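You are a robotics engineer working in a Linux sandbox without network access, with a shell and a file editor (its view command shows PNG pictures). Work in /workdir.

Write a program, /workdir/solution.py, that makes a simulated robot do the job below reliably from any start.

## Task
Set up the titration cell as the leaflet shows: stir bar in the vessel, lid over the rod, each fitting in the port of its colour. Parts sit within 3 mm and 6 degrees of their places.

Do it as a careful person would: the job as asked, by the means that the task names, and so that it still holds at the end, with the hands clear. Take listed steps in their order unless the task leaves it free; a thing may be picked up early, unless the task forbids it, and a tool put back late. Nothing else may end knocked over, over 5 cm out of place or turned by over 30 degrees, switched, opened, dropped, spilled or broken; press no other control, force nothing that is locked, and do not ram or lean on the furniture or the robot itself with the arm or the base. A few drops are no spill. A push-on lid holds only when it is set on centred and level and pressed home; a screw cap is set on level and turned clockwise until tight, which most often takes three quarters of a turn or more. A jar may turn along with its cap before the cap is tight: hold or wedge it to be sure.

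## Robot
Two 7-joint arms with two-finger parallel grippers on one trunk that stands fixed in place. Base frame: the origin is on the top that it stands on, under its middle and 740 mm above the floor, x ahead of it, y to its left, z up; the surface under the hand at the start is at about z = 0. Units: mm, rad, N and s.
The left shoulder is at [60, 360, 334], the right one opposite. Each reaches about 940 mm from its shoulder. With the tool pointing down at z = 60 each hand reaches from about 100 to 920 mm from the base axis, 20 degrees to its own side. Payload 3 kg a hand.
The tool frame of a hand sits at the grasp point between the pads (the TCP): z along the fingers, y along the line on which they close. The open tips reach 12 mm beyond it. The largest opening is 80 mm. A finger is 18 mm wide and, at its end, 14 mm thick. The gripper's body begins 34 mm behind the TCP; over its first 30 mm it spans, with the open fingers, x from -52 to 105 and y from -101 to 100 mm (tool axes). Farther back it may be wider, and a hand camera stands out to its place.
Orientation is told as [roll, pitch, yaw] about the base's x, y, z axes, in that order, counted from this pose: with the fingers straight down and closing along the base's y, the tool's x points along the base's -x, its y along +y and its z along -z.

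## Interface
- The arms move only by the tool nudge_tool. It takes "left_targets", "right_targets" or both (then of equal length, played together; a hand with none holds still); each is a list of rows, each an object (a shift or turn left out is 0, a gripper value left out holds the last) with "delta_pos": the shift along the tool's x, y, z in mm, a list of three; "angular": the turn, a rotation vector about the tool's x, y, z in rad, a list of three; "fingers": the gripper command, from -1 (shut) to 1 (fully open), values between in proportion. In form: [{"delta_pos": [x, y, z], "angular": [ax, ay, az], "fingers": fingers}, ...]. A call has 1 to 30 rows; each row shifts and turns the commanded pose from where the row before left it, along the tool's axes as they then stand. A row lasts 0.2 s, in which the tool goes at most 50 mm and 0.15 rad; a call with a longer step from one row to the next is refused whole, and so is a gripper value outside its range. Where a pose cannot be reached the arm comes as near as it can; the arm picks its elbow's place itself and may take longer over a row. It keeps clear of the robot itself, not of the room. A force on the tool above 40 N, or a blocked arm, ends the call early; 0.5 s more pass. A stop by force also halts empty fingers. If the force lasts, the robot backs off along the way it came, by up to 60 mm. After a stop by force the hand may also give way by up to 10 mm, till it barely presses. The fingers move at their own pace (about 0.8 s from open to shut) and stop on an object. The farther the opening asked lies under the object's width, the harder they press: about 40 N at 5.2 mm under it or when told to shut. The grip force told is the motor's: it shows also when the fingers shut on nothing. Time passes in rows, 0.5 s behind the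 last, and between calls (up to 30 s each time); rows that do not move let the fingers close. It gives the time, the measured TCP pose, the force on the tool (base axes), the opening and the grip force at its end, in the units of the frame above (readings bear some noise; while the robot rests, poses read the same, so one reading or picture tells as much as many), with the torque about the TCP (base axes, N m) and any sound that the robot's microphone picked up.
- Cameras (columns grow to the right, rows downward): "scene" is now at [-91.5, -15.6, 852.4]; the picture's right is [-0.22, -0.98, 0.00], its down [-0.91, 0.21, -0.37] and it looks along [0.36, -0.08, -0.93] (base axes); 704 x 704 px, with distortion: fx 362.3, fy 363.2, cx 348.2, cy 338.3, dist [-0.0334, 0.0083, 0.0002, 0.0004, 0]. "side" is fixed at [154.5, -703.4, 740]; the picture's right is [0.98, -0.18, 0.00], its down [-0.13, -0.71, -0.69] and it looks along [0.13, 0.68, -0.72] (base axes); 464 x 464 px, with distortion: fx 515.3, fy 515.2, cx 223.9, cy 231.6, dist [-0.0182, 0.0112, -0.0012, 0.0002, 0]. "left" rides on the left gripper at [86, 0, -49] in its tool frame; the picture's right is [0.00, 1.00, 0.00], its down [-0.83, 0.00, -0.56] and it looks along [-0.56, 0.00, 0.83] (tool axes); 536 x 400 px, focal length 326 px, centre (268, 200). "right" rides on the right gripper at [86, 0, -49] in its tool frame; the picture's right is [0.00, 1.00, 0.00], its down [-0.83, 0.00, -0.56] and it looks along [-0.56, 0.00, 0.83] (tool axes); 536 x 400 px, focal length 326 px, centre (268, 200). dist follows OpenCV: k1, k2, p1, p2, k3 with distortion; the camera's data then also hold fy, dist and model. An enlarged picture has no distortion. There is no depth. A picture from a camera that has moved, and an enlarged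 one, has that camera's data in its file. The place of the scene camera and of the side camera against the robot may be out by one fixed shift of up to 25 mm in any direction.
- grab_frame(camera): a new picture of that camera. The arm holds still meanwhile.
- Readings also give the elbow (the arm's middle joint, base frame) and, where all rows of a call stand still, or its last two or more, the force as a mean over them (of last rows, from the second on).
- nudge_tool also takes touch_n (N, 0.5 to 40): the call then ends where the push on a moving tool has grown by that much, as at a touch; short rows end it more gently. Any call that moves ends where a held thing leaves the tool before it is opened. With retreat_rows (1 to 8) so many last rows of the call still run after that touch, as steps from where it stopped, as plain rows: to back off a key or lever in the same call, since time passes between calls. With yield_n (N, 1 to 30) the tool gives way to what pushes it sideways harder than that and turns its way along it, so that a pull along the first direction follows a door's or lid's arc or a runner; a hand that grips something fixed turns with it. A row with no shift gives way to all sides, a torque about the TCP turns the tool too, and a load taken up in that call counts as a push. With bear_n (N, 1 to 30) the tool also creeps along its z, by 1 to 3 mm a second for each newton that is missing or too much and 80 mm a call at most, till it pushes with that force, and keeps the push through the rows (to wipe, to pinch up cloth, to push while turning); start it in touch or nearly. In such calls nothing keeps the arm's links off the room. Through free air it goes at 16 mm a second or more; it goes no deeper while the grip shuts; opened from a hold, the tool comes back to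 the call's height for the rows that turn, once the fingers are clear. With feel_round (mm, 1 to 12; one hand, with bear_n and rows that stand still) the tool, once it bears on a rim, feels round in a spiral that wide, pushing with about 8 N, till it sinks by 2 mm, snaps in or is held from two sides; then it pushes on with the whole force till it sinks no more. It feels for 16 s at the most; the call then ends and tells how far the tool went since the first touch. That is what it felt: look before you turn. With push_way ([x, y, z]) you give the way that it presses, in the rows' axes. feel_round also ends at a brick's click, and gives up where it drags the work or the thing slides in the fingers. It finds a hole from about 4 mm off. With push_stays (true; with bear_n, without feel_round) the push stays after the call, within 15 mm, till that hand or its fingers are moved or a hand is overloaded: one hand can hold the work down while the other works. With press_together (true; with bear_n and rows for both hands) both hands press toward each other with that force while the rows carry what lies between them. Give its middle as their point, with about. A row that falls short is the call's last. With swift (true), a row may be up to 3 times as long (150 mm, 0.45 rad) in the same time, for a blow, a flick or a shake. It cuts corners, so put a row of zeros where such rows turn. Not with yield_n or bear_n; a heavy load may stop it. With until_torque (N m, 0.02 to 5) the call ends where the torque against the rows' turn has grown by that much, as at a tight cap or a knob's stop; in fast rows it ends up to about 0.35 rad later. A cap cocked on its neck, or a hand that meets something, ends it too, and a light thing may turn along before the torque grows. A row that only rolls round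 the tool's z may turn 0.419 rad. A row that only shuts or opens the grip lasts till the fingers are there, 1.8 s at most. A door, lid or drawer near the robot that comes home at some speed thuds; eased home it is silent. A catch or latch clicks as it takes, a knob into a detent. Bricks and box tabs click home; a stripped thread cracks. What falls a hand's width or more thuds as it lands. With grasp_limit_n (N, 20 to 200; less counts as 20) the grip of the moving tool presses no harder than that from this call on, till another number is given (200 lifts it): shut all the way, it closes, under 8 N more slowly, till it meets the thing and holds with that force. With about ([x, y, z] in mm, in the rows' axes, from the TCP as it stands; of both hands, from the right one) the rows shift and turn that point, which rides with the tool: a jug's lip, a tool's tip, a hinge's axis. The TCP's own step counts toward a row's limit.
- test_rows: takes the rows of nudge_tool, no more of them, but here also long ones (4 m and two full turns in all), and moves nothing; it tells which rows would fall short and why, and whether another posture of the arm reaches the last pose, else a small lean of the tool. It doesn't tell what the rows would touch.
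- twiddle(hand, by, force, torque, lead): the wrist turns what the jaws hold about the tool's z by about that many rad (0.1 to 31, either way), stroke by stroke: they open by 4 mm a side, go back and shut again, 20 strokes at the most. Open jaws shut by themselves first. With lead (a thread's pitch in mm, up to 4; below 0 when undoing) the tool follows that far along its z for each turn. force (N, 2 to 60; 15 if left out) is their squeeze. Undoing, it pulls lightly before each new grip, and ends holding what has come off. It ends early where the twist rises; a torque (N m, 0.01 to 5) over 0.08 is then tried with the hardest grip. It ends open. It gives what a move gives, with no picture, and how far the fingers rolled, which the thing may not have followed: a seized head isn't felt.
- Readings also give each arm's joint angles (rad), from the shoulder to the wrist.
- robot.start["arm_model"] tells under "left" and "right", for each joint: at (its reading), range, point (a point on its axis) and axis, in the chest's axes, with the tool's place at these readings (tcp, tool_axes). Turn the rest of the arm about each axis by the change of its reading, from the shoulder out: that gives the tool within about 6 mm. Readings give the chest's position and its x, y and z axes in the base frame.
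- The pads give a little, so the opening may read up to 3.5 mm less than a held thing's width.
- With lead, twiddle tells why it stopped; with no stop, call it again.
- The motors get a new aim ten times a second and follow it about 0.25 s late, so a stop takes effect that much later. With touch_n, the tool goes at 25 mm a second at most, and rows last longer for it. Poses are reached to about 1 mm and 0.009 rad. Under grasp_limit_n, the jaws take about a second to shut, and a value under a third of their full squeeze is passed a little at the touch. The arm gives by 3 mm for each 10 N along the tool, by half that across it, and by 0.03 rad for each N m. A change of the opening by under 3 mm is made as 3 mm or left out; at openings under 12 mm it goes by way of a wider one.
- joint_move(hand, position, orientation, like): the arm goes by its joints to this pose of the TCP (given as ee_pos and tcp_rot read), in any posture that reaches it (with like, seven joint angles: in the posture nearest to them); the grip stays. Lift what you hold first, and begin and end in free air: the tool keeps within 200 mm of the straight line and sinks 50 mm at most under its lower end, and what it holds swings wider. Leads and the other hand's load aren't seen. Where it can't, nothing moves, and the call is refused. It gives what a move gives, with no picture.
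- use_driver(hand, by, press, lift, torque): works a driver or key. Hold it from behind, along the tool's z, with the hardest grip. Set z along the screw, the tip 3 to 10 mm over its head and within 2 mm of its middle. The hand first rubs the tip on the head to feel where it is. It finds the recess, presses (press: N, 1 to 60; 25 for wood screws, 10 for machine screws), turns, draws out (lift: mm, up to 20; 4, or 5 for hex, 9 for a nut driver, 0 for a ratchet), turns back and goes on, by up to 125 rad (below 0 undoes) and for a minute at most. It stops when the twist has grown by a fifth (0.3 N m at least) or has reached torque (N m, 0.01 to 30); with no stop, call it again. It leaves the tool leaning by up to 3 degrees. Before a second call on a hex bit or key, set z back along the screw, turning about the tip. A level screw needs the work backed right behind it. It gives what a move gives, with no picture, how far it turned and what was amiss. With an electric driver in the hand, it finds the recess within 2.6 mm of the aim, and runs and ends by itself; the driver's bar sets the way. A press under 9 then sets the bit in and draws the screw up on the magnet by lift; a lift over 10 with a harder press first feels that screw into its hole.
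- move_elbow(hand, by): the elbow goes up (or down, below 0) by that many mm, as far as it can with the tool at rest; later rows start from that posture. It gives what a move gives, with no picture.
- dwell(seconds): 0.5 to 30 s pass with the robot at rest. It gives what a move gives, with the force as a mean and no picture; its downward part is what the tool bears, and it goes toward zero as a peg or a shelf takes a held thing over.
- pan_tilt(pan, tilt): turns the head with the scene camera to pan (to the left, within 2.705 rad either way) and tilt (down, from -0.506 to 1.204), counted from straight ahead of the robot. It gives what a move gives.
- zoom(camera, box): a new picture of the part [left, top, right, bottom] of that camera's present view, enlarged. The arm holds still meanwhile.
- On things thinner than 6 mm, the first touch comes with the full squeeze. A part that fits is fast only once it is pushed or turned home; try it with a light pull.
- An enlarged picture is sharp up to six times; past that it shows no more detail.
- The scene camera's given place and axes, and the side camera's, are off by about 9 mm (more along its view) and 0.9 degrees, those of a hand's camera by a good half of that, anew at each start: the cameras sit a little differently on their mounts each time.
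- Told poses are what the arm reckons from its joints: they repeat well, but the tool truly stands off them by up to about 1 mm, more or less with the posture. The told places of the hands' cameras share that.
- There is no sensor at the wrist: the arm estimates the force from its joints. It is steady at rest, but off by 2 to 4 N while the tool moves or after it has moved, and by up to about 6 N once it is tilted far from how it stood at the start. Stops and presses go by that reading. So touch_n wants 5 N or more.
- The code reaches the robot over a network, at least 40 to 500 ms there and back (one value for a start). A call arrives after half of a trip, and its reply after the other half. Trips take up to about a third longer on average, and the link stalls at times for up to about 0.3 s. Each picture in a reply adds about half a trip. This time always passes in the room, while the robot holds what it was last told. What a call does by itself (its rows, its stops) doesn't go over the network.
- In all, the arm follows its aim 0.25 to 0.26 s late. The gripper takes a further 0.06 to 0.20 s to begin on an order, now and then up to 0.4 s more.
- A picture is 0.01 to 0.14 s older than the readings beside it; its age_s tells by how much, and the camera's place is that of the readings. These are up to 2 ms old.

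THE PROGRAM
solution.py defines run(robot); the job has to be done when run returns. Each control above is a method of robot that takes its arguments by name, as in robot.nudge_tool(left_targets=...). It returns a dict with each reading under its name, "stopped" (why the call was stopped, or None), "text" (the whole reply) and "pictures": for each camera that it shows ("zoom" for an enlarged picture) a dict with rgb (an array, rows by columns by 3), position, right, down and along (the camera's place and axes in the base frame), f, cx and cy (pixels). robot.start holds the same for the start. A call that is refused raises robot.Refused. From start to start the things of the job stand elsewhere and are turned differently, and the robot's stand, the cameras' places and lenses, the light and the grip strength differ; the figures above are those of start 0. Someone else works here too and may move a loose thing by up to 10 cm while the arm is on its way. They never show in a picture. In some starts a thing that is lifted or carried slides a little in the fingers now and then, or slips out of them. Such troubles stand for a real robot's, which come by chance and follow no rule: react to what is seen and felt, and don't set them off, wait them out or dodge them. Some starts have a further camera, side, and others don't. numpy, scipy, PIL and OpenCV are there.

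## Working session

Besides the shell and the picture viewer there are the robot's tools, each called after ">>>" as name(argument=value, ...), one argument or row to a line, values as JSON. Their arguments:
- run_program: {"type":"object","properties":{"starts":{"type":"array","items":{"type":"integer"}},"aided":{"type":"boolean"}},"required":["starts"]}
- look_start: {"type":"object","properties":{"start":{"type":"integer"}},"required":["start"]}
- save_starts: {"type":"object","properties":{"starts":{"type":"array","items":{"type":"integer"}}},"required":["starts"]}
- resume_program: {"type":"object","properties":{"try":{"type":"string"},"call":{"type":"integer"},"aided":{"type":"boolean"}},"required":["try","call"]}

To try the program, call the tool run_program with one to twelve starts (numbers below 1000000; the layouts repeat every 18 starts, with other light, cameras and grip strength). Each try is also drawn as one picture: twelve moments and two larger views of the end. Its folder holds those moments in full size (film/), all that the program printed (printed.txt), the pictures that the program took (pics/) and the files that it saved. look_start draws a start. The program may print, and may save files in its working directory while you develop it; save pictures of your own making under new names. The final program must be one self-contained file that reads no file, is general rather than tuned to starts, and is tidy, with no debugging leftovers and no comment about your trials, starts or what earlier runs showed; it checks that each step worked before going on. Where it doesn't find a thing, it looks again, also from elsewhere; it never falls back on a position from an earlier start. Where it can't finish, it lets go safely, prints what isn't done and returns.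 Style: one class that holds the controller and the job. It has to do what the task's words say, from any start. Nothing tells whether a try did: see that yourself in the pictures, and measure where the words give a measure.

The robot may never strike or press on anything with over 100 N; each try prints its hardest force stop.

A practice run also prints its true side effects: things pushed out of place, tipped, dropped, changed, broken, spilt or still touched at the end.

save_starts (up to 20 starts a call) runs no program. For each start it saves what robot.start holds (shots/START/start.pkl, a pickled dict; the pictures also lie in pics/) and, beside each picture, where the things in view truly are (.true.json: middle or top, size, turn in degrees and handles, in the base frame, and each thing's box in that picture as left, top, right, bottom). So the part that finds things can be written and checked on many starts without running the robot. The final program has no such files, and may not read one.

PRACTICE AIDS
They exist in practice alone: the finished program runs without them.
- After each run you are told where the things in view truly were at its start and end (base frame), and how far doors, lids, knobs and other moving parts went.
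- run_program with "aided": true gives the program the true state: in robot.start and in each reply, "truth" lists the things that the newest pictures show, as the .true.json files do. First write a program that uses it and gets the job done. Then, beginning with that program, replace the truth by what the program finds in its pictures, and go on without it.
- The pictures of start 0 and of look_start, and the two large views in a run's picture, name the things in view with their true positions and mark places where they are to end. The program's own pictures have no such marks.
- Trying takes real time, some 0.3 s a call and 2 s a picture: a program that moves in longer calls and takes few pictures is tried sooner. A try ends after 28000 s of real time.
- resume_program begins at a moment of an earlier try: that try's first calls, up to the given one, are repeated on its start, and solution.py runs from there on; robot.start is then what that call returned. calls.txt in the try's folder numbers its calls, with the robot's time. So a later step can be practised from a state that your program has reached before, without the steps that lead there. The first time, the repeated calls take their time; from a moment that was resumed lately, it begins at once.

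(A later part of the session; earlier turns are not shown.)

```bash
cd /workdir; cat src/a_head.py src/c_plan.py
```

```text
"""Sets up the titration cell in the order of its leaflet. Lengths are in mm, angles in rad."""
import contextlib
import itertools
from collections import namedtuple

import cv2
import numpy as np
from scipy.ndimage import gaussian_filter1d
from scipy.spatial.transform import Rotation

UP = np.array([0.0, 0.0, 1.0])
DOWN = np.diag([-1.0, 1.0, -1.0])
HANDS = ("left", "right")
THINGS = ("stand", "holder", "vessel", "stir bar", "lid")
MIRROR = {"left": -1, "right": 1}
LOW = np.array([-2.862, -1.728, -2.862, 0.105, -2.862, -0.576, -3.648])
HIGH = np.array([2.862, 1.728, 2.862, 3.037, 2.862, 3.124, 2.077])
PARKED = np.array([0.0, -0.3, 0.0, 1.2, 0.0, 2.45, 0.0])
LENS = np.array([86.0, 0.0, -49.0])
SIGHT = np.array([-0.562, 0.0, 0.827])
CRUISE = 200
TOUCH = 10
SHIFT = 3
TURN = np.radians(6)
POKER = "temperature probe"
GYRATION = 13.5
SHOVE = 70
TILTS = (0.0, 0.25, -0.25, 0.5, -0.5, 0.75, -0.75)
RIGHTING_TILTS = (0.3, 0.45, 0.6, 0.75)
SKEWS = (0.0, 0.3, -0.3, 0.6, -0.6, 0.9, -0.9)

# Balls (x, y, z, radius) that cover each link, in the frames that links() returns.
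LINK_BALLS = [np.array(balls, float) for balls in (
    [(0, -72, 0, 63), (0, 72, 0, 63)],
    [(0, 0, 100, 65), (0, 0, 170, 65), (25, 0, 245, 65), (82, -55, 316, 60), (82, 55, 316, 60)],
    [(-60, 0, 70, 65), (-82, 0, 130, 62), (-82, 0, 195, 60)],
    [(0, side * y, z, r) for side in (-1, 1) for y, z, r in ((50, -130, 40), (72, -65, 36), (72, 0, 46))],
    [(0, 0, 0, 55), (-88, 0, -28, 53), (-88, 0, 15, 53), (-88, 0, 55, 54)],
)]
PALM_BALLS = np.array(
    [(x, y, -44, 10) for x in (-16, 0, 16) for y in np.linspace(-91, 91, 13)]
    + [(0, y, z, 29) for y in np.linspace(-76, 76, 6) for z in (-66, -86)]
    + [(-41, 0, -56, 11), (-30, 0, -72, 24), (45, 0, -80, 18), (72, 0, -74, 18), (-10, -62, -128, 32)]
    + [(x, y, z, 12) for x in (80, 94) for y in (-24, 0, 24) for z in (-52, -70)])

Pose = namedtuple("Pose", "p R")
# An upright box with rounded corners whose x faces lean inward by `taper` for each mm of height.
Solid = namedtuple("Solid", "pose half radius top taper", defaults=[0.0])
# A vertical way between a working pose and the posture `above` it.
Approach = namedtuple("Approach", "cost hand pose q above")
# How to take a part, and the free spot to bring it to if it cannot go straight to its seat.
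Plan = namedtuple("Plan", "cost way grasp opening spot", defaults=[None])
# A held part and its pose in the tool frame. It is not `firm` once it has swung or has nearly slid out.
Load = namedtuple("Load", "name pose firm", defaults=[True])
# Where a part belongs on the stand, the heights at which the finger tips may take it, its width there, how much wider
# they open, how far it reaches into its seat, balls that cover it, its top and a fitting's slot in the holder.
Part = namedtuple("Part", "seat tips width slack depth balls top slot", defaults=[None])
# A convex piece of a thing between two rings of points. `bore` is the share of its width that is hollow.
Slice = namedtuple("Slice", "colour rings bore")
View = namedtuple("View", "hand rgb lens f centre tool opening")
Match = namedtuple("Match", "support pose")
Push = namedtuple("Push", "gain start end way length effect")


def rz(a):
    c, s, o = np.cos(a), np.sin(a), np.zeros(np.shape(a))
    return np.stack([c, -s, o, s, c, o, o, o, o + 1], -1).reshape(np.shape(a) + (3, 3))


def ry(a):
    c, s, o = np.cos(a), np.sin(a), np.zeros(np.shape(a))
    return np.stack([c, o, s, o, o + 1, o, -s, o, c], -1).reshape(np.shape(a) + (3, 3))


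def turn(vector):
    return Rotation.from_rotvec(vector).as_matrix()


def turn_of(R):
    return Rotation.from_matrix(R).as_rotvec()


def upright(x, y, z=0.0, yaw=0.0):
    return Pose(np.array([x, y, z], float), rz(yaw))


def yaw_of(pose):
    return np.arctan2(pose.R[1, 0], pose.R[0, 0])


def chain(a, b):
    return Pose(a.p + a.R @ b.p, a.R @ b.R)


def inverse(a):
    return Pose(-a.R.T @ a.p, a.R.T)


def nudged(pose, change):
    return chain(pose, Pose(change[:3], turn(change[3:])))


def raised(pose, height):
    return Pose(pose.p + height * UP, pose.R)


def apart(a, b):
    return np.hypot(*(a.p - b.p)[:2])


def resting(name):
    """The pose of a thing that stands on the table, over the origin."""
    return upright(0, 0, PARTS[name].depth if name in FITTINGS else 5 * (name == "stir bar"))


def extent(name):
    """The lowest and the highest point of the vessel or a fitting along its axis."""
    return -resting(name).p[2], PARTS[name].top


def fallen(name):
    """The pose of the vessel or a fitting that lies on its side, with its middle over the origin."""
    return Pose(np.array([-np.mean(extent(name)), 0, PARTS[name].width / 2]), ry(np.pi / 2))


def lies(pose):
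    return abs(pose.R[2, 2]) < 0.6


def blind(tool):
    """Whether the hand's camera looks too flatly to place things by."""
    return tool.R[2] @ SIGHT > -0.3


def levelled(pose):
    """The pose of a round part that lies on its side, rolled so that its y axis is level and its x axis down."""
    x, y, z = pose.R[:, 2]
    return Pose(pose.p, rz(np.arctan2(y, x)) @ ry(np.arccos(z)))


def fitting(slot, port, tips, width, depth, top, rest=121):
    seat = upright(25 * np.cos(np.radians(port)), 25 * np.sin(np.radians(port)), rest)
    return Part(seat, tips, width, 12, depth, [(0, 0, z, 8) for z in np.arange(8 - depth, top - 7, 12)], top, slot)


PARTS = {
    "vessel": Part(upright(0, 0, 24), (58,), 71, 9, 15,
                   [(*(rz(a) @ [22, 0, z]), 15) for a in np.arange(0, 6.2, 0.785) for z in (15, 42, 70)], 85),
    "stir bar": Part(upright(0, 0, 33), (-2.7,), 9, 20, 16, [(-9, 0, 0, 6), (9, 0, 0, 6)], 5),
    "lid": Part(upright(0, 0, 102), (21,), 12, 14, 32,
                [(*(rz(a) @ [31, 0, 10]), 10) for a in np.arange(0, 6.2, 0.52)] + [(0, 58, 12, 13)], 37),
    "sleeve": fitting(-100, 90, (1.5,), 21, 12, 12),
    "stopper": fitting(-60, 306, (13, 22), 14.5, 19, 38),
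    "temperature probe": fitting(20, 18, (18, 23), 14, 79, 50),
    "dosing tip": fitting(-20, 162, (13, 22), 14, 79, 46),
    "drying tube": fitting(100, 234, (33, 36), 15, 18, 56),
    "electrode": fitting(60, 90, (13, 23), 15, 85, 48, rest=133),
}
FITTINGS = [name for name, part in PARTS.items() if part.slot is not None]
TRUNK = [Solid(upright(-200, 0), (237, 6), 8, 900, 0.25), Solid(upright(-15, 0), (0, 0), 60, 56)] + [
    solid for y in (-360, 360)
    for solid in (Solid(upright(27, y), (45, 11), 83, 149), Solid(upright(60, y), (0, 0), 62, 334))]
SHAPES = {
    "stand": [Solid(upright(0, 0), (0, 0), 42, 37), Solid(upright(0, 12.5), (60, 67.5), 0, 24),
              Solid(upright(0, 57), (0, 0), 5, 139)],
    "holder": [Solid(upright(0, 0, 0, np.pi / 2), (40, 125), 0, 98, 0.24)],
    "vessel": [Solid(upright(0, 0), (0, 0), 36, 85)],
    "lid": [Solid(upright(0, 0), (0, 0), 41, 19), Solid(upright(0, 50), (0, 0), 21, 19)],
    **{name: [Solid(upright(0, 0), (0, 0), PARTS[name].width / 2 + 0.5, PARTS[name].top)] for name in FITTINGS},
}

# A colour's tone: blue against red, green against both and brightness, in logarithms, counted from the table's.
TONE = np.array([[-1, -0.575, 0.167], [0, 1.15, 0.167], [1, -0.575, 0.167]])
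COLOURS = {"table": (0, 0, 0), "white": (-0.35, 0.02, 0.22), "grey": (-0.25, -0.02, 0.02), "dark": (-0.3, 0, -0.35),
           "red": (-1.15, -0.42, -0.1), "green": (-0.17, 0.55, -0.07), "blue": (0.5, -0.02, -0.05),
           "yellow": (-1.3, 0.4, 0.05), "purple": (-0.2, -0.48, -0.07), "unknown": (0, 0, 0)}
TONES = np.array(list(COLOURS.values()))
UNKNOWN = len(COLOURS) - 1
PORTS = {"purple": "sleeve", "red": "stopper", "yellow": "temperature probe", "blue": "dosing tip",
         "green": "drying tube"}
ROUND = rz((np.arange(40) + 0.5) * np.pi / 20)[:, :, 0]


def drum(colour, low, high, radius, at=(0, 0), half=(0, 0), bore=0.0, step=5):
    """Slices of an upright cylinder, or with `half` of a box with rounded corners."""
    rings = [[*at, z] + np.sign(ROUND) * [*half, 0] + radius * ROUND
             for z in np.linspace(low, high, int((high - low) / step) + 2)]
    return [Slice(list(COLOURS).index(colour), np.array(pair), bore) for pair in zip(rings, rings[1:])]


def patch(colour, z, radius, **shape):
    return drum(colour, z, z + 0.1, radius, **shape)


def reshaped(slices, change):
    return [piece._replace(rings=change(piece.rings)) for piece in slices]


def tent(rings):
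    return np.dstack([rings[..., 0] * (1 - rings[..., 2] / 265), rings[..., 1:]])


def port_rings(width):
    return [piece for colour, name in PORTS.items() for piece in patch(
        colour, 19.1, width + 3.05 * (name == "sleeve"), at=PARTS[name].seat.p[:2])]


PLUG = drum("white", -18.7, -13, 4.3) + drum("white", -13, -3, 5.5)
GLASS = drum("unknown", 0, 70, 36.5)
# How things look.
MODELS = {
    "leaflet": reshaped(drum("white", 0, 264, 0, half=(96.5, 210), step=30), tent),
    "stand": (drum("white", 4.5, 21.7, 5, (0, 12.5), (55, 62.5), step=30)
              + drum("grey", 24.6, 37.5, 42.05, bore=0.875, step=30) + drum("unknown", 24, 139, 5.5, (0, 57.5))),
    "holder": (drum("grey", 0, 7.7, 0, half=(124.5, 39.8), step=30) + drum("grey", 83, 98, 0, half=(125, 17.3), step=30)
               + [piece for x in (-120, 120) for piece in drum("grey", 7, 83, 0, (x, 0), (5, 17.3), step=90)]
               + [piece for name in FITTINGS for piece in patch(
                   "dark", 98, 9.8 if name == "sleeve" else 7.2, at=(PARTS[name].slot, 0))]),
    "vessel": (drum("white", 72.5, 85, 35.9, bore=1.0, step=30) + patch("dark", 85, 36, bore=0.93)
               + patch("unknown", 85.1, 31.5)),
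    "wall": drum("dark", 1, 72.5, 36, step=15),
    "stir bar": drum("white", -2, 2, 4.2, half=(11, 0.9), step=30),
    "lid": (reshaped(drum("white", 1.5, 19.1, 41, step=30),
                     lambda rings: rings + (ROUND[:, 1:2] > 0.48) * ([0, 58, 0] - 28 * ROUND))
            + port_rings(10.05) + drum("white", 19.1, 37, 6)
            + [piece._replace(colour=UNKNOWN) for piece in port_rings(6.7)]),
    "sleeve": (drum("white", -11.4, -3, 8.4) + drum("white", 0, 10.2, 11) + patch("dark", 10.2, 6.4)
               + drum("white", 10.4, 11.8, 11, bore=0.72)),
    "stopper": PLUG + drum("red", 0, 3.5, 7.5) + drum("red", 3.5, 21.6, 4.2) + drum("red", 21.6, 36.5, 7),
    "temperature probe": (PLUG + drum("unknown", -79, -19, 1.5) + drum("yellow", 0, 40.3, 7.3)
                          + drum("unknown", 40.3, 50, 4.5)),
    "dosing tip": PLUG + drum("white", -79, -19, 2) + drum("blue", 0, 35, 6.8) + drum("unknown", 35, 45.5, 2.5),
    "drying tube": PLUG + drum("green", 0, 8.3, 7.8) + drum("white", 8.3, 46.2, 7.8) + drum("green", 46.2, 54.5, 8),
    "electrode": drum("white", -81, -3, 6) + drum("purple", 0, 37, 7.8) + drum("unknown", 37, 48.5, 5.3),
}
# Loops of points whose colours give a thing away from almost any side.
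PROBES = {
    "leaflet": (reshaped(patch("white", 15, 0, at=(-96, 0), half=(0, 195)), tent)
                + patch("table", 0, 0, at=(-112, 0), half=(0, 195))
                + [piece for y in (-1, 1) for colour, off in (("white", 198), ("table", 225))
                   for piece in reshaped(patch(colour, 40, 0, at=(-96, y * off), half=(20, 0)), tent)]),
    "stand": (patch("white", 24, 0, at=(0, 12.5), half=(54, 61)) + patch("white", 24, 27) + patch("grey", 32, 39.5)
              + patch("table", 14, 0, at=(0, 12.5), half=(70, 78))),
    "holder": (patch("grey", 98, 0, half=(121, 13)) + patch("grey", 8, 0, half=(119, 34))
               + patch("table", 4, 0, half=(133, 48))),
    "vessel": patch("white", 79, 36) + patch("table", 79, 43) + patch("table", 79, 29),
    "stir bar": patch("white", 0, 1.5, half=(10, 0)) + patch("table", 0, 11, half=(10, 0)),
    "lid": port_rings(8.4) + patch("white", 19, 38) + patch("white", 19, 0, at=(0, 46), half=(13, 0)),
    "sleeve": patch("white", 9, 8.5) + patch("dark", 10, 2),
    "stopper": patch("red", 30, 3) + patch("red", 10, 2),
    "temperature probe": patch("yellow", 30, 4) + patch("yellow", 10, 4),
    "dosing tip": patch("blue", 26, 4) + patch("blue", 8, 4),
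    "drying tube": patch("green", 51, 4) + patch("green", 4, 4),
    "electrode": patch("purple", 28, 4) + patch("purple", 8, 4),
}
# The same for parts that lie on their side, with their axis along x.
FALLEN_PROBES = {
    "vessel": [piece for y, z in 34 * ROUND[2::7, :2] for piece in patch("white", z, 1, at=(79, y))]
    + patch("table", 0, 0, at=(96, 0), half=(0, 36)),
    "wall": patch("grey", 0, 0, at=(35, 0), half=(25, 25)) + patch("table", 0, 0, at=(42, 0), half=(54, 44))
    + patch("table", 0, 0, at=(42, 0), half=(58, 48)),
    "sleeve": patch("white", 0, 0, half=(9, 6)) + patch("white", 0, 0, at=(6, 0), half=(3, 9))
    + patch("table", 0, 0, half=(17, 16)) + patch("table", 0, 0, at=(-8, 0), half=(0, 13)),
    **{name: [probe._replace(rings=probe.rings @ ry(-np.pi / 2)) for probe in PROBES[name]]
       + patch("white", 0, 2, at=(-8, 0)) for name in FITTINGS[1:]},
}
# The share of its outline that a thing must show to be believed at a new place.
PROOF = {"leaflet": 0.33, "stand": 0.7, "holder": 0.75, "vessel": 0.5, "stir bar": 0.95, "lid": 0.88}


class Setback(Exception):
    """A step did not work and may be tried again."""


class TitrationCell:
    """Finds the parts with the cameras, plans the arms' moves and assembles the cell."""

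    def __init__(self, robot):
        self.robot = robot
        self.reading = robot.start
        self.random = np.random.default_rng(0)
        self.offset = {hand: np.zeros(3) for hand in HANDS}
        self.aim = {hand: self.measured(hand) for hand in HANDS}
        self.trail = {hand: [] for hand in HANDS}
        self.load = dict.fromkeys(HANDS)
        self.mount = {hand: np.zeros(6) for hand in HANDS}
        self.walls = np.array([660.0, 520.0])
        self.leaflets = [upright(600, y) for y in (-420, 0, 420)]
        self.at = {}
        self.overviews = []
        self.lean = {}
        self.handled = set()
        self.loose = set()
        self.vouched = set()
        self.done = []
        self.doubts = {}
        self.refused = []
        self.missed = []
        self.bar = None

    # ---------------------------------------------------------------- choosing grasps

    @staticmethod
    def turned(pose, count=24):
        return [Pose(pose.p, pose.R @ rz(2 * np.pi * i / count)) for i in range(count)]

    def grasps(self, name, pose, tilt):
        """Tool poses in the part's frame, leaning by `tilt` about the line on which the fingers close. Over a part
        that lies on its side that is toward its top, and the fingers end just above the table."""
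        part, cos, sin = PARTS[name], np.cos(tilt), np.sin(tilt)
        if lies(pose):
            tcp = np.array([min(part.width / 2 - 1.2, 8) - 12 * cos - 9 * abs(sin), 0, 9 * cos + 12 * sin])
            return [grasp for tips in part.tips + (35, 8) * (name == "vessel")
                    for grasp in self.turned(Pose(tcp + tips * UP, ry(tilt - np.pi / 2) @ DOWN), 2)]
        R, count = ry(tilt) @ DOWN, 4 if name == "stir bar" else 24
        return [chain(place, Pose(-8 * R[:, 2], R)) for tips in part.tips
                for place in self.turned(upright(0, 0, tips + 9 * abs(sin) + 4 * cos), count)]

    @staticmethod
    def by_its_ends(name, grasp):
        return name == "stir bar" and abs(grasp.R[0, 1]) > 0.7

    def opening(self, name, grasp, slack=0):
        """The width of the part between the fingers, plus some slack."""
        return min(80, (29 if self.by_its_ends(name, grasp) else PARTS[name].width) + slack)

    def goals(self, name, grasp):
        """The poses in which the part may be let go. The fingers cannot follow the stir bar down into the vessel."""
        if name == "stir bar":
            return self.turned(raised(self.seat(name), 81 if self.by_its_ends(name, grasp) else 68), 2)
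        return self.turned(self.seat(name), 1 if name == "lid" else 24)

    def homes(self, name):
        """The poses in which a part can be set aside: in its slot, or upright on the table."""
        if name in FITTINGS:
            return self.turned(self.slot(name))
        return [pose for spot in self.free_spots(45)[:3] for pose in self.turned(chain(spot, resting(name)), 12)]

    def ways_down(self, hand, name, grasp, goals, known):
        """Approaches that set the part, held by this grasp, at one of the goals; the best first."""
        tips = self.tip_balls(self.opening(name, grasp, 8))
        skip = {name, "lid", "holder"} | ({"vessel"} if name == "stir bar" else set())
        ways = []
        for goal in goals:
            pose = chain(goal, grasp)
            key = (hand, *np.round(np.r_[pose.p, 50 * pose.R[:, 0]] + 0.123))
            if key not in known:
                known[key] = self.approach(hand, pose, tips, skip, PARTS[name].depth + 25)
            ways.append(known[key])
        return sorted(filter(None, ways), key=lambda way: way.cost)

    def way_to_take(self, hand, name, pose, grasp, skew=0.0):
        """A plan to take the part, or None. With `skew` the hand comes down turned by that much about the vertical,
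        and the part swings into line as the fingers close."""
        tool, wide = chain(pose, grasp), self.opening(name, grasp, PARTS[name].slack + 38 * skew ** 2)
        ends = 12 * tool.R[:, 2]
        tool = Pose(tool.p + ends - rz(skew) @ ends, rz(skew) @ tool.R)
        tips = self.tip_balls(wide, Load(name, inverse(grasp)) if skew else None)
        skip = {name, "holder"} if name in FITTINGS and not lies(pose) else {name}
        way = self.approach(hand, tool, tips, skip, max(60, PARTS[name].depth + 25))
        shaky = (7 * self.by_its_ends(name, grasp) + 1.5 * (name == "lid") * grasp.R[0, 1] ** 2 + 4 * abs(skew)
                 + 0.45 * abs(grasp.p[2] - PARTS[name].tips[0] - 12) + 5 * (name in FITTINGS and blind(grasp)))
        return way and Plan(way.cost + shaky, way, grasp, wide)

    def direct_plan(self, name, pose, tilts, homes=None):
        """The cheapest plan that takes the part from the pose to its seat, or to one of the homes given, or None."""
        plans, known = [], {}
        for tilt in tilts:
            if plans and min(plan.cost for plan in plans) < 7 + 12 * abs(tilt):
                break
            for hand, grasp in itertools.product(HANDS, self.grasps(name, pose, tilt)):
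                take = self.way_to_take(hand, name, pose, grasp)
                down = take and self.ways_down(hand, name, grasp, homes or self.goals(name, grasp), known)
                if down:
                    cost = down[0].cost + 12 * abs(tilt) + 0.15 * np.abs(take.way.above - self.joints(hand)).sum()
                    spot = homes and chain(down[0].pose, inverse(grasp))
                    plans.append(take._replace(cost=take.cost + cost, spot=spot))
        return min(plans, key=lambda plan: plan.cost, default=None)

    def righting_plan(self, name, pose):
        """A plan that sets a fallen part upright to be taken afresh, or else brings it straight to its seat."""
        return (self.direct_plan(name, pose, RIGHTING_TILTS, self.homes(name))
                or self.direct_plan(name, pose, RIGHTING_TILTS))

    def free_spots(self, radius):
        """Empty places on the table, the handiest first."""
        spots = np.array([(x, y, 5.0, 0) for x in range(160, 500, 40) for y in range(-160, 660, 40)])[:, None]
        others = [Solid(other, (0, 0), 20, 50) for other in self.at.values()]
        room = np.minimum.reduce([self.gap_to_solids(spots, self.solids() + others), self.gap_to_walls(spots) - 30,
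                                  self.gap_to_solids(spots, TRUNK) - 110])
        merit = np.minimum(room, 90) - 0.1 * np.linalg.norm(spots[:, 0, :3] - self.at["stand"].p, axis=1)
        chosen = []
        for i in np.argsort(-merit):
            spot = upright(*spots[i, 0, :2])
            if room[i] > radius and all(apart(spot, other) > 70 for other in chosen) and self.is_bare(spot):
                chosen.append(spot)
        return chosen[:8]

    def relay_plan(self, name, pose):
        """A plan that only brings the part to a free spot from which it can go on, or None."""
        takes = []
        for tilt in TILTS:
            if takes and min(take.cost for take in takes) < 3 + 4 * abs(tilt):
                break
            skews = SKEWS if name in FITTINGS else SKEWS[:3] if name == "stir bar" and not tilt else SKEWS[:1]
            for hand, grasp, skew in itertools.product(HANDS, self.grasps(name, pose, tilt), skews):
                take = not (skew and self.by_its_ends(name, grasp)) and self.way_to_take(hand, name, pose, grasp, skew)
                takes += [take._replace(cost=take.cost + 4 * abs(tilt))] if take else []
        rest, radius, cheap = (fallen(name), 70, 18) if lies(pose) else (resting(name), 45, 8)
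        plans = []
        for take in sorted(takes, key=lambda take: take.cost)[:3]:
            for spot in self.free_spots(radius):
                places = [chain(place, rest) for place in self.turned(spot)]
                for down in self.ways_down(take.way.hand, name, take.grasp, places, {})[:12:3]:
                    place = chain(down.pose, inverse(take.grasp))
                    onward = self.righting_plan(name, place) if lies(pose) else self.direct_plan(name, place, TILTS[:1])
                    if onward and onward.cost < cheap + 5:
                        plans.append(take._replace(cost=take.cost + 8 + onward.cost, spot=place))
                        if onward.cost < cheap or len(plans) > 8:
                            return min(plans, key=lambda plan: plan.cost)
        return min(plans, key=lambda plan: plan.cost, default=None)

    def shove_plan(self, name):
        """The two ends of a push with shut fingers that moves a part over the table toward the open, or None."""
        pose = self.whereabouts(name)
        balls = self.placed(Pose(pose.p[None], pose.R[None]), np.array(PARTS[name].balls, float))[0]
        if (balls[:, 2] - balls[:, 3]).min() > 4:
            return None
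        points = {tuple(balls[:, :3].mean(0)), *(map(tuple, balls[[0, -1], :3]) if name in FITTINGS else ())}
        tips, ways, shoves = self.tip_balls(0), np.linspace(0, SHOVE, 8)[:, None, None], []
        for heading in rz(np.arange(16) * np.pi / 8)[:, :, 0]:
            swept = balls + ways * [*heading, 0]
            room = np.minimum(self.gap_to_solids(swept, self.solids({name}) + TRUNK), self.gap_to_walls(swept))
            if room.min() > min(room[0], 5) - 3:
                shoves += [(min(room[-1], 60) + self.random.uniform(0, 15), heading, np.array(p)) for p in points]
        for _, heading, point in sorted(shoves, key=lambda shove: -shove[0]):
            along, across = (balls[:, :3] - point) @ heading, np.abs((balls[:, :3] - point) @ np.cross(heading, UP))
            behind = (balls[:, 3] - along)[across < balls[:, 3] + 16].max() + 20
            start = np.r_[(point - behind * heading)[:2], max(2.5, 1.2 * point[2] - 6)]
            for tilt, yaw, hand in itertools.product(TILTS, np.arange(12) * np.pi / 6, HANDS):
                R = rz(yaw) @ ry(tilt) @ DOWN
                path = start + 9 * abs(np.sin(tilt)) * UP - 12 * R[:, 2] + ways[:, 0] * heading
                if self.hand_gaps(Pose(path, np.tile(R, (len(path), 1, 1))), tips, {name})[0].min() > 5:
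                    down, up = (self.approach(hand, Pose(p, R), tips, {name}, 60) for p in path[[0, -1]])
                    if down and up and down.cost + up.cost < 20:
                        return down, up.pose
        return None

    def plan(self, name):
        """The best plan to take a part from where it is, or None."""
        pose = self.whereabouts(name)
        if lies(pose):
            return self.righting_plan(name, pose) or self.relay_plan(name, pose)
        plans = [self.direct_plan(name, pose, TILTS[:{"stir bar": 1, "lid": 3}.get(name, 5)])]
        if name not in FITTINGS and (plans[0] is None or plans[0].cost > 13):
            plans.append(self.relay_plan(name, pose))
        if not any(plans) and name != "stir bar":
            plans.append(self.direct_plan(name, pose, TILTS))
        return min(filter(None, plans), key=lambda plan: plan.cost, default=None)

    def viewpoints(self, hands, point, distance, tilts=(0.0,)):
        """Approaches from which a hand's camera looks at the point, the best first."""
        ways = []
        for hand, tilt, yaw in itertools.product(hands, tilts, np.arange(12) * np.pi / 6):
            R = rz(yaw) @ ry(tilt) @ DOWN
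            lens = point - distance * R @ SIGHT
            ray = np.c_[np.linspace(point + 0.15 * (lens - point), lens, 12), np.full(12, 25)][None]
            if self.gap_to_solids(ray, TRUNK + self.solids(SHAPES))[0] < 0:
                continue
            way = self.approach(hand, Pose(lens - R @ LENS, R), self.tip_balls(80))
            if way and way.cost < 5 and self.gap_to_balls(
                    ray, np.concatenate(self.arm_balls(hand, way.q)[0][:3], 1))[0] > 0:
                ways.append(way)
        return sorted(ways, key=lambda way: way.cost + 0.3 * np.abs(way.q - self.joints(way.hand)).sum())
```

```bash
cd /workdir; cat src/b_motion.py
```

```text
    # ---------------------------------------------------------------- kinematics

    def shoulder(self, hand):
        return np.array([60.0, -360.0 * MIRROR[hand], 334.0]) + self.offset[hand]

    def links(self, hand, q):
        """Poses of shoulder, upper arm, elbow, forearm, wrist and tool for each row of joint angles."""
        s = MIRROR[hand]
        q = np.atleast_2d(q) * [s, 1, s, 1, s, 1, s]
        R1 = rz(q[:, 0])
        R3 = R1 @ ry(q[:, 1]) @ rz(q[:, 2])
        R4 = R3 @ ry(q[:, 3])
        R5 = R4 @ rz(q[:, 4])
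        R6 = R5 @ ry(q[:, 5])
        shoulder = np.tile(self.shoulder(hand), (len(q), 1))
        elbow = shoulder + R3 @ [82.5, 0, 316]
        wrist = elbow + R4 @ [-82.5, 0, 384]
        return [Pose(shoulder, R1), Pose(shoulder, R3), Pose(elbow, R4), Pose(wrist, R5), Pose(wrist, R6),
                Pose(wrist + R6 @ [-88, 0, 207], R6 @ rz(q[:, 6]))]

    def tool_at(self, hand, q):
        tool = self.links(hand, q)[-1]
        return Pose(tool.p[0], tool.R[0])

    def postures(self, hand, pose):
        """Joint angles that reach the pose without winding the arm round its back, sampled over the last joint."""
        s = MIRROR[hand]
        q7 = np.arange(LOW[6], HIGH[6], 0.03)
        R6 = pose.R @ rz(-s * q7)
        reach = pose.p - R6 @ [-88, 0, 207] - self.shoulder(hand)
        upper, fore = np.hypot(82.5, 316), np.hypot(82.5, 384)
        found = []
        with np.errstate(invalid="ignore", divide="ignore"):
            q4 = np.arccos(((reach ** 2).sum(1) - upper ** 2 - fore ** 2) / (2 * upper * fore))
            q4 += np.arctan2(82.5, 316) + np.arctan2(82.5, 384)
            v4 = ry(-q4) @ [82.5, 0, 316] + [-82.5, 0, 384]
            v6 = np.einsum("nji,nj->ni", R6, reach)
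            roll = np.arcsin(-v6[:, 1] / v4[:, 0])
            for q5 in (roll, np.sign(roll) * np.pi - roll):
                q6 = np.arctan2(v4[:, 0] * np.cos(q5), v4[:, 2]) - np.arctan2(v6[:, 0], v6[:, 2])
                q6 = (q6 + 1.5) % (2 * np.pi) - 1.5
                R3 = R6 @ ry(-q6) @ rz(-q5) @ ry(-q4)
                for g in (1, -1):
                    q1 = np.arctan2(g * R3[:, 1, 2], g * R3[:, 0, 2])
                    q2 = g * np.arccos(np.clip(R3[:, 2, 2], -1, 1))
                    q3 = np.arctan2(g * R3[:, 2, 1], -g * R3[:, 2, 0])
                    found.append(np.stack([s * q1, q2, s * q3, q4, s * q5, q6, q7], 1))
        q = np.concatenate(found)
        return q[((q > LOW + 0.05) & (q < HIGH - 0.05)).all(1) & (np.abs(q[:, 0] + q[:, 2]) < 3.2)]

    def follow(self, hand, q, pose):
        """The posture with the least joint motion from q to a nearby pose, or None."""
        s = MIRROR[hand]
        for _ in range(5):
            l1, l3, l4, l5, l6, tool = (Pose(link.p[0], link.R[0]) for link in self.links(hand, q))
            error = np.r_[(pose.p - tool.p) / 300, turn_of(pose.R @ tool.R.T)]
            if np.abs(error).max() < 1e-3:
                return q if ((q > LOW + 0.03) & (q < HIGH - 0.03)).all() else None
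            axes = np.array([s * UP, l1.R[:, 1], s * l3.R[:, 2], l4.R[:, 1], s * l5.R[:, 2], l6.R[:, 1],
                             s * tool.R[:, 2]])
            levers = tool.p - np.array([l1.p, l1.p, l1.p, l4.p, l5.p, l5.p, tool.p])
            J = np.c_[np.cross(axes, levers) / 300, axes].T
            q = q + J.T @ np.linalg.solve(J @ J.T + 1e-4 * np.eye(6), error)
        return None

    # ---------------------------------------------------------------- clearances

    @staticmethod
    def placed(frame, balls):
        centres = frame.p[:, None] + balls[:, :3] @ frame.R.transpose(0, 2, 1)
        return np.concatenate([centres, np.broadcast_to(balls[:, 3:], centres.shape[:2] + (1,))], -1)

    @staticmethod
    def gap_to_solids(balls, solids):
        gap = np.full(len(balls), 1000.0)
        for solid in solids:
            local = (balls[..., :3] - solid.pose.p) @ solid.pose.R
            u = np.abs(local[..., 0]) - solid.half[0] + solid.taper * np.minimum(local[..., 2], solid.top)
            u, v = u / np.hypot(1, solid.taper), np.abs(local[..., 1]) - solid.half[1]
            side = np.hypot(np.maximum(u, 0), np.maximum(v, 0)) + np.minimum(np.maximum(u, v), 0) - solid.radius
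            top = local[..., 2] - solid.top
            away = np.hypot(np.maximum(side, 0), np.maximum(top, 0)) + np.minimum(np.maximum(side, top), 0)
            gap = np.minimum(gap, (away - balls[..., 3]).min(1))
        return gap

    @staticmethod
    def gap_to_balls(a, b):
        square = ((a[..., :3] ** 2).sum(-1)[..., None] + (b[..., :3] ** 2).sum(-1)[:, None]
                  - 2 * a[..., :3] @ b[..., :3].transpose(0, 2, 1))
        return (np.sqrt(np.maximum(square, 0)) - a[..., 3:] - b[:, None, :, 3]).min((1, 2))

    def gap_to_walls(self, balls):
        return ((self.walls - balls[..., :2]).min(-1) - balls[..., 3]).min(1)

    def tip_balls(self, opening, load=None):
        """The fingers at this opening and what they hold, in the tool frame."""
        fingers = np.array([(x, side * (opening / 2 + y), z, r) for side in (-1, 1) for x in (-3, 3)
                            for y, z, r in ((7, 5, 7), (8, -5, 8), (14, -15, 8), (19, -26, 9))])
        if load is None:
            return fingers
        balls = np.array(PARTS[load.name].balls, float)
        return np.r_[fingers, np.c_[load.pose.p + balls[:, :3] @ load.pose.R.T, balls[:, 3]]]

    def arm_balls(self, hand, q):
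        frames = self.links(hand, q)
        return [self.placed(frame, balls) for frame, balls in zip(frames, LINK_BALLS + [PALM_BALLS])], frames[-1]

    def slot(self, name):
        return chain(self.at["holder"], upright(PARTS[name].slot, 0, 98))

    def seat(self, name):
        return chain(self.at["stand"], PARTS[name].seat)

    def whereabouts(self, name):
        """Where a thing was last seen or put, or None."""
        if any(load and load.name == name for load in self.load.values()):
            return None
        if name in self.done:
            return self.seat(name)
        if name in FITTINGS and name not in self.loose:
            return chain(self.slot(name), self.lean.get(name, upright(0, 0))) if "holder" in self.at else None
        return self.at.get(name)

    def solids(self, skip=()):
        solids = [Solid(pose, (97, 210), 8, 270, 0.364) for pose in self.leaflets]
        if "lid" in self.done:
            solids.append(Solid(self.seat("lid"), (0, 0), 6, PARTS["lid"].top))
        for name, shapes in SHAPES.items():
            pose = self.whereabouts(name)
            if pose is None or name in skip:
                continue
            if lies(pose):
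                low, high = pose.p + np.outer(extent(name), pose.R[:, 2])
                middle = upright(*(low + high)[:2] / 2, 0, np.arctan2(*(high - low)[1::-1]))
                radius = PARTS[name].width / 2 + 0.5
                solids.append(Solid(middle, (np.ptp(extent(name)) / 2, radius), 0, max(low[2], high[2]) + radius))
            else:
                solids += [solid._replace(pose=chain(pose, solid.pose)) for solid in shapes]
        return solids

    def hand_gaps(self, tool, tips, skip=()):
        """Clearance of the hand from the room and from the robot's fixed parts. The fingers may near `skip`."""
        palm, ends = self.placed(tool, PALM_BALLS), self.placed(tool, tips)
        both = np.concatenate([palm, ends], 1)
        room = np.min([self.gap_to_solids(palm, self.solids()), self.gap_to_solids(ends, self.solids(skip)),
                       self.gap_to_walls(both), (palm[..., 2] - palm[..., 3]).min(1)], 0)
        return room, self.gap_to_solids(both, TRUNK), both

    def gaps(self, hand, q, tips, skip=(), other_q=PARKED):
        """For each posture: clearance from the room, clearance from the robot, height of the hand's lowest point."""
        parts, tool = self.arm_balls(hand, q)
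        room, own, whole_hand = self.hand_gaps(tool, tips, skip)
        arm, outer = np.concatenate(parts[1:5], 1), np.concatenate(parts[3:5] + [whole_hand], 1)
        other = HANDS[hand == "left"]
        other_parts, other_tool = self.arm_balls(other, other_q)
        other_hand = self.placed(other_tool, np.array([(20, y, -55, 115) for y in (-40, 40)]))
        other_arm = np.concatenate(other_parts[:5] + [other_hand], 1)
        room = np.min([room, self.gap_to_solids(arm, self.solids()) - 10, self.gap_to_walls(arm) - 10,
                       (arm[..., 2] - arm[..., 3]).min(1) - 40], 0)
        own = np.min([own, self.gap_to_solids(np.concatenate(parts[3:5], 1), TRUNK),
                      self.gap_to_solids(arm, TRUNK[:1]),
                      self.gap_to_balls(outer, np.concatenate([parts[0], parts[1][:, :2]], 1)),
                      self.gap_to_balls(np.concatenate([arm, whole_hand], 1), other_arm) - 8,
                      self.gap_to_balls(parts[3], other_arm) - 24], 0)
        return room, own, (whole_hand[..., 2] - whole_hand[..., 3]).min(1)

    # ---------------------------------------------------------------- planning

    @staticmethod
    def crowding(room, own):
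        """Cost of small clearances, infinite where they are too small."""
        cost = (2 * np.clip(1 - room / 30, 0, None) ** 2 + np.clip(7 - room, 0, None)
                + 4 * np.clip((26 - own) / 20, 0, None) ** 2)
        return np.where((room < 2) | (own < -8), np.inf, cost)

    def approach(self, hand, pose, tips, skip=(), lift=0):
        """The best way to bring the tool down to the pose from at least `lift` above it, or None."""
        if any(h == hand and np.linalg.norm(pose.p - no.p) < 15 and np.linalg.norm(pose.R - no.R) < 0.45
               for h, no in self.refused):
            return None
        if np.isinf(self.crowding(*self.hand_gaps(Pose(pose.p[None], pose.R[None]), tips, skip)[:2])):
            return None
        q = self.postures(hand, pose)
        margin = np.minimum(q - LOW, HIGH - q)
        cost = (q ** 2) @ [0.05, 0, 0.4, 0, 0.25, 0, 0] + (np.clip(0.35 - margin, 0, None) ** 2).sum(1) * 12
        cost += 3 * np.clip(1.1 - q[:, 3], 0, None)
        order = np.argsort(cost)
        order = order[::len(order) // 40 + 1]
        if not len(order):
            return None
        room, own, lowest = self.gaps(hand, q[order], tips, skip)
        cost = cost[order] + self.crowding(room, own)
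        heights = np.arange(20, max(lift, CRUISE - lowest[0]) + 20, 20)
        for i in np.argsort(cost)[:3]:
            if np.isinf(cost[i]):
                break
            way = [q[order[i]]]
            for height in heights:
                step = self.follow(hand, way[-1], raised(pose, height))
                if step is None or np.abs(step - way[-1]).max() > 0.35:
                    break
                way.append(step)
            crowded = self.crowding(*self.gaps(hand, np.array(way), tips, skip)[:2])
            free = np.argmax(np.r_[crowded > crowded[0] + 2, True]) - 1
            if 20 * free >= lift:
                return Approach(cost[i] + crowded[free] + 0.3 * (len(heights) - free), hand, pose, way[0], way[free])
        return None

    def route(self, hand, goal, clearance):
        """Postures between which the arm can move in straight joint motions to the goal, or None."""
        tips = self.tip_balls(self.reading[hand + "_opening"], self.load[hand])
        start, other_q = self.joints(hand), self.joints(HANDS[hand == "left"])
        ends = np.array([start, goal])

        def margins(q):
            return np.array([*self.gaps(hand, q, tips, other_q=other_q), -self.links(hand, q)[-1].R[:, 2, 2]])

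        usual = np.array([clearance, clearance, CRUISE - 12, min(0.65, margins(ends)[3].min() - 0.05)])[:, None]
        lacking = np.maximum(usual - margins(ends) + np.array([3, 3, 8, 0.05])[:, None], 0)

        def free_part(a, b):
            """The free beginning of the straight motion from a to b, and whether that is all of it."""
            q = np.linspace(a, b, int(np.linalg.norm(b - a) / 0.05) + 2)
            near = np.clip(1.3 - 1.5 * np.abs(q[:, None] - ends).max(-1), 0, 1)
            good = (margins(q) > usual - (near * lacking[:, None]).max(-1)).all(0)
            return q[:np.argmin(np.r_[good, False])], good.all()

        def grow(tree, target):
            branch = min(tree, key=lambda nodes: np.linalg.norm(nodes[-1] - target))
            q, whole = free_part(branch[-1], target)
            if whole or len(q) > 4:
                tree.append(branch + [target if whole else q[-3]])
            return whole

        def shortened(path):
            kept = path[:1]
            while len(path) > 1:
                path = path[next(i for i in range(len(path) - 1, 0, -1)
                                 if i == 1 or free_part(path[0], path[i])[1]):]
                kept.append(path[0])
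            return kept

        if free_part(start, goal)[1]:
            return [start, goal]
        found, trees = [], [[[start]], [[goal]]]
        for node in self.trail[hand][:-6:-1]:
            grow(trees[0], node)
        for i in range(600):
            target = start + self.random.uniform(-0.1, 1.1) * (goal - start)
            target[1:6] += self.random.uniform(0, 0.5) * (PARKED - target)[1:6]
            target += self.random.normal(size=7) * self.random.uniform(0, 0.3 + i / 500)
            grow(trees[i % 2], np.clip(target, LOW + 0.1, HIGH - 0.1))
            if grow(trees[1 - i % 2], trees[i % 2][-1][-1]):
                found.append(shortened(trees[0][-1] + trees[1][-1][-2::-1]))
                trees = [[[start]], [[goal]]]
            if found and (len(found) == 5 or i > 150):
                return min(found, key=lambda path: (np.linalg.norm(np.diff(path, axis=0), axis=1) + 0.4).sum())
        return None

    # ---------------------------------------------------------------- moving

    def joints(self, hand):
        return np.array(self.reading[hand + "_joint angles"], float)

    def measured(self, hand):
        return Pose(self.reading[hand + "_ee_pos"] + self.offset[hand],
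                    Rotation.from_euler("xyz", self.reading[hand + "_tcp_rot"]).as_matrix() @ DOWN)

    def travel(self, hand, goal):
        """Moves the arm through free air to a posture."""
        if np.abs(goal - self.joints(hand)).max() < 0.02:
            return
        nodes = self.route(hand, goal, 24) or self.route(hand, goal, 10)
        if not nodes:
            raise Setback(f"the {hand} arm finds no free way")
        while len(nodes) > 1:
            path = self.links(hand, np.linspace(nodes[0], nodes[1], 11))[-1].p
            bow = np.linalg.norm(path - np.linspace(path[0], path[-1], 11), axis=1).max()
            if bow > 120 or path[:, 2].min() < path[[0, -1], 2].min() - 30:
                nodes.insert(1, (nodes[0] + nodes[1]) / 2)
                continue
            self.trail[hand].append(nodes[0])
            leg = np.linspace(nodes.pop(0), nodes[0], 7)
            pose = self.tool_at(hand, nodes[0])
            try:
                self.reading = self.robot.joint_move(
                    hand=hand, position=(pose.p - self.offset[hand]).tolist(), like=nodes[0].tolist(),
                    orientation=Rotation.from_matrix(pose.R @ DOWN).as_euler("xyz").tolist())
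                arrived = not self.reading["stopped"]
                self.aim[hand] = pose if arrived else self.measured(hand)
            except self.robot.Refused:
                arrived = all(self.slide(hand, self.tool_at(hand, q)) for q in leg[1:])
            self.check_grip(hand)
            if not arrived:
                raise Setback(f"the {hand} arm was stopped on its way")

    def rows(self, hand, pose, step):
        start = self.aim[hand]
        shift, spin = pose.p - start.p, turn_of(start.R.T @ pose.R)
        n = int(np.clip(np.ceil(max(np.linalg.norm(shift) / step, np.linalg.norm(spin) / 0.1)), 1, 30))
        return [{"delta_pos": (shift / n @ start.R @ turn(spin * i / n)).tolist(), "angular": (spin / n).tolist()}
                for i in range(n)]

    def slide(self, hand, pose, step=25, **guard):
        """Moves the tool in a straight line. Tells whether it got there without being stopped."""
        start = self.aim[hand]
        self.reading = self.robot.nudge_tool(**{hand + "_targets": self.rows(hand, pose, step)}, **guard)
        now, stopped = self.measured(hand), self.reading["stopped"]
        arrived = not stopped and "out of reach" not in self.reading["text"] and np.linalg.norm(now.p - pose.p) < 5
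        if stopped and "row's line" in stopped:
            way = pose.p - start.p
            part = np.clip((now.p - start.p) @ way / (way @ way + 1e-9), 0, 1)
            self.aim[hand] = Pose(start.p + part * way, start.R @ turn(part * turn_of(start.R.T @ pose.R)))
        else:
            self.aim[hand] = pose if arrived else now
        return arrived

    def set_fingers(self, hand, opening):
        self.reading = self.robot.nudge_tool(**{hand + "_targets": [{"fingers": min(opening / 40 - 1, 1.0)}]})
        if self.reading["stopped"]:
            self.aim[hand] = self.measured(hand)
        return self.reading[hand + "_opening"]

    def check_grip(self, hand):
        if self.load[hand] and self.reading[hand + "_opening"] < 3:
            name, self.load[hand] = self.load[hand].name, None
            raise Setback(f"the {name} slipped out of the fingers")

    def reach(self, hand, q):
        self.travel(HANDS[hand == "left"], PARKED)
        self.travel(hand, q)
```

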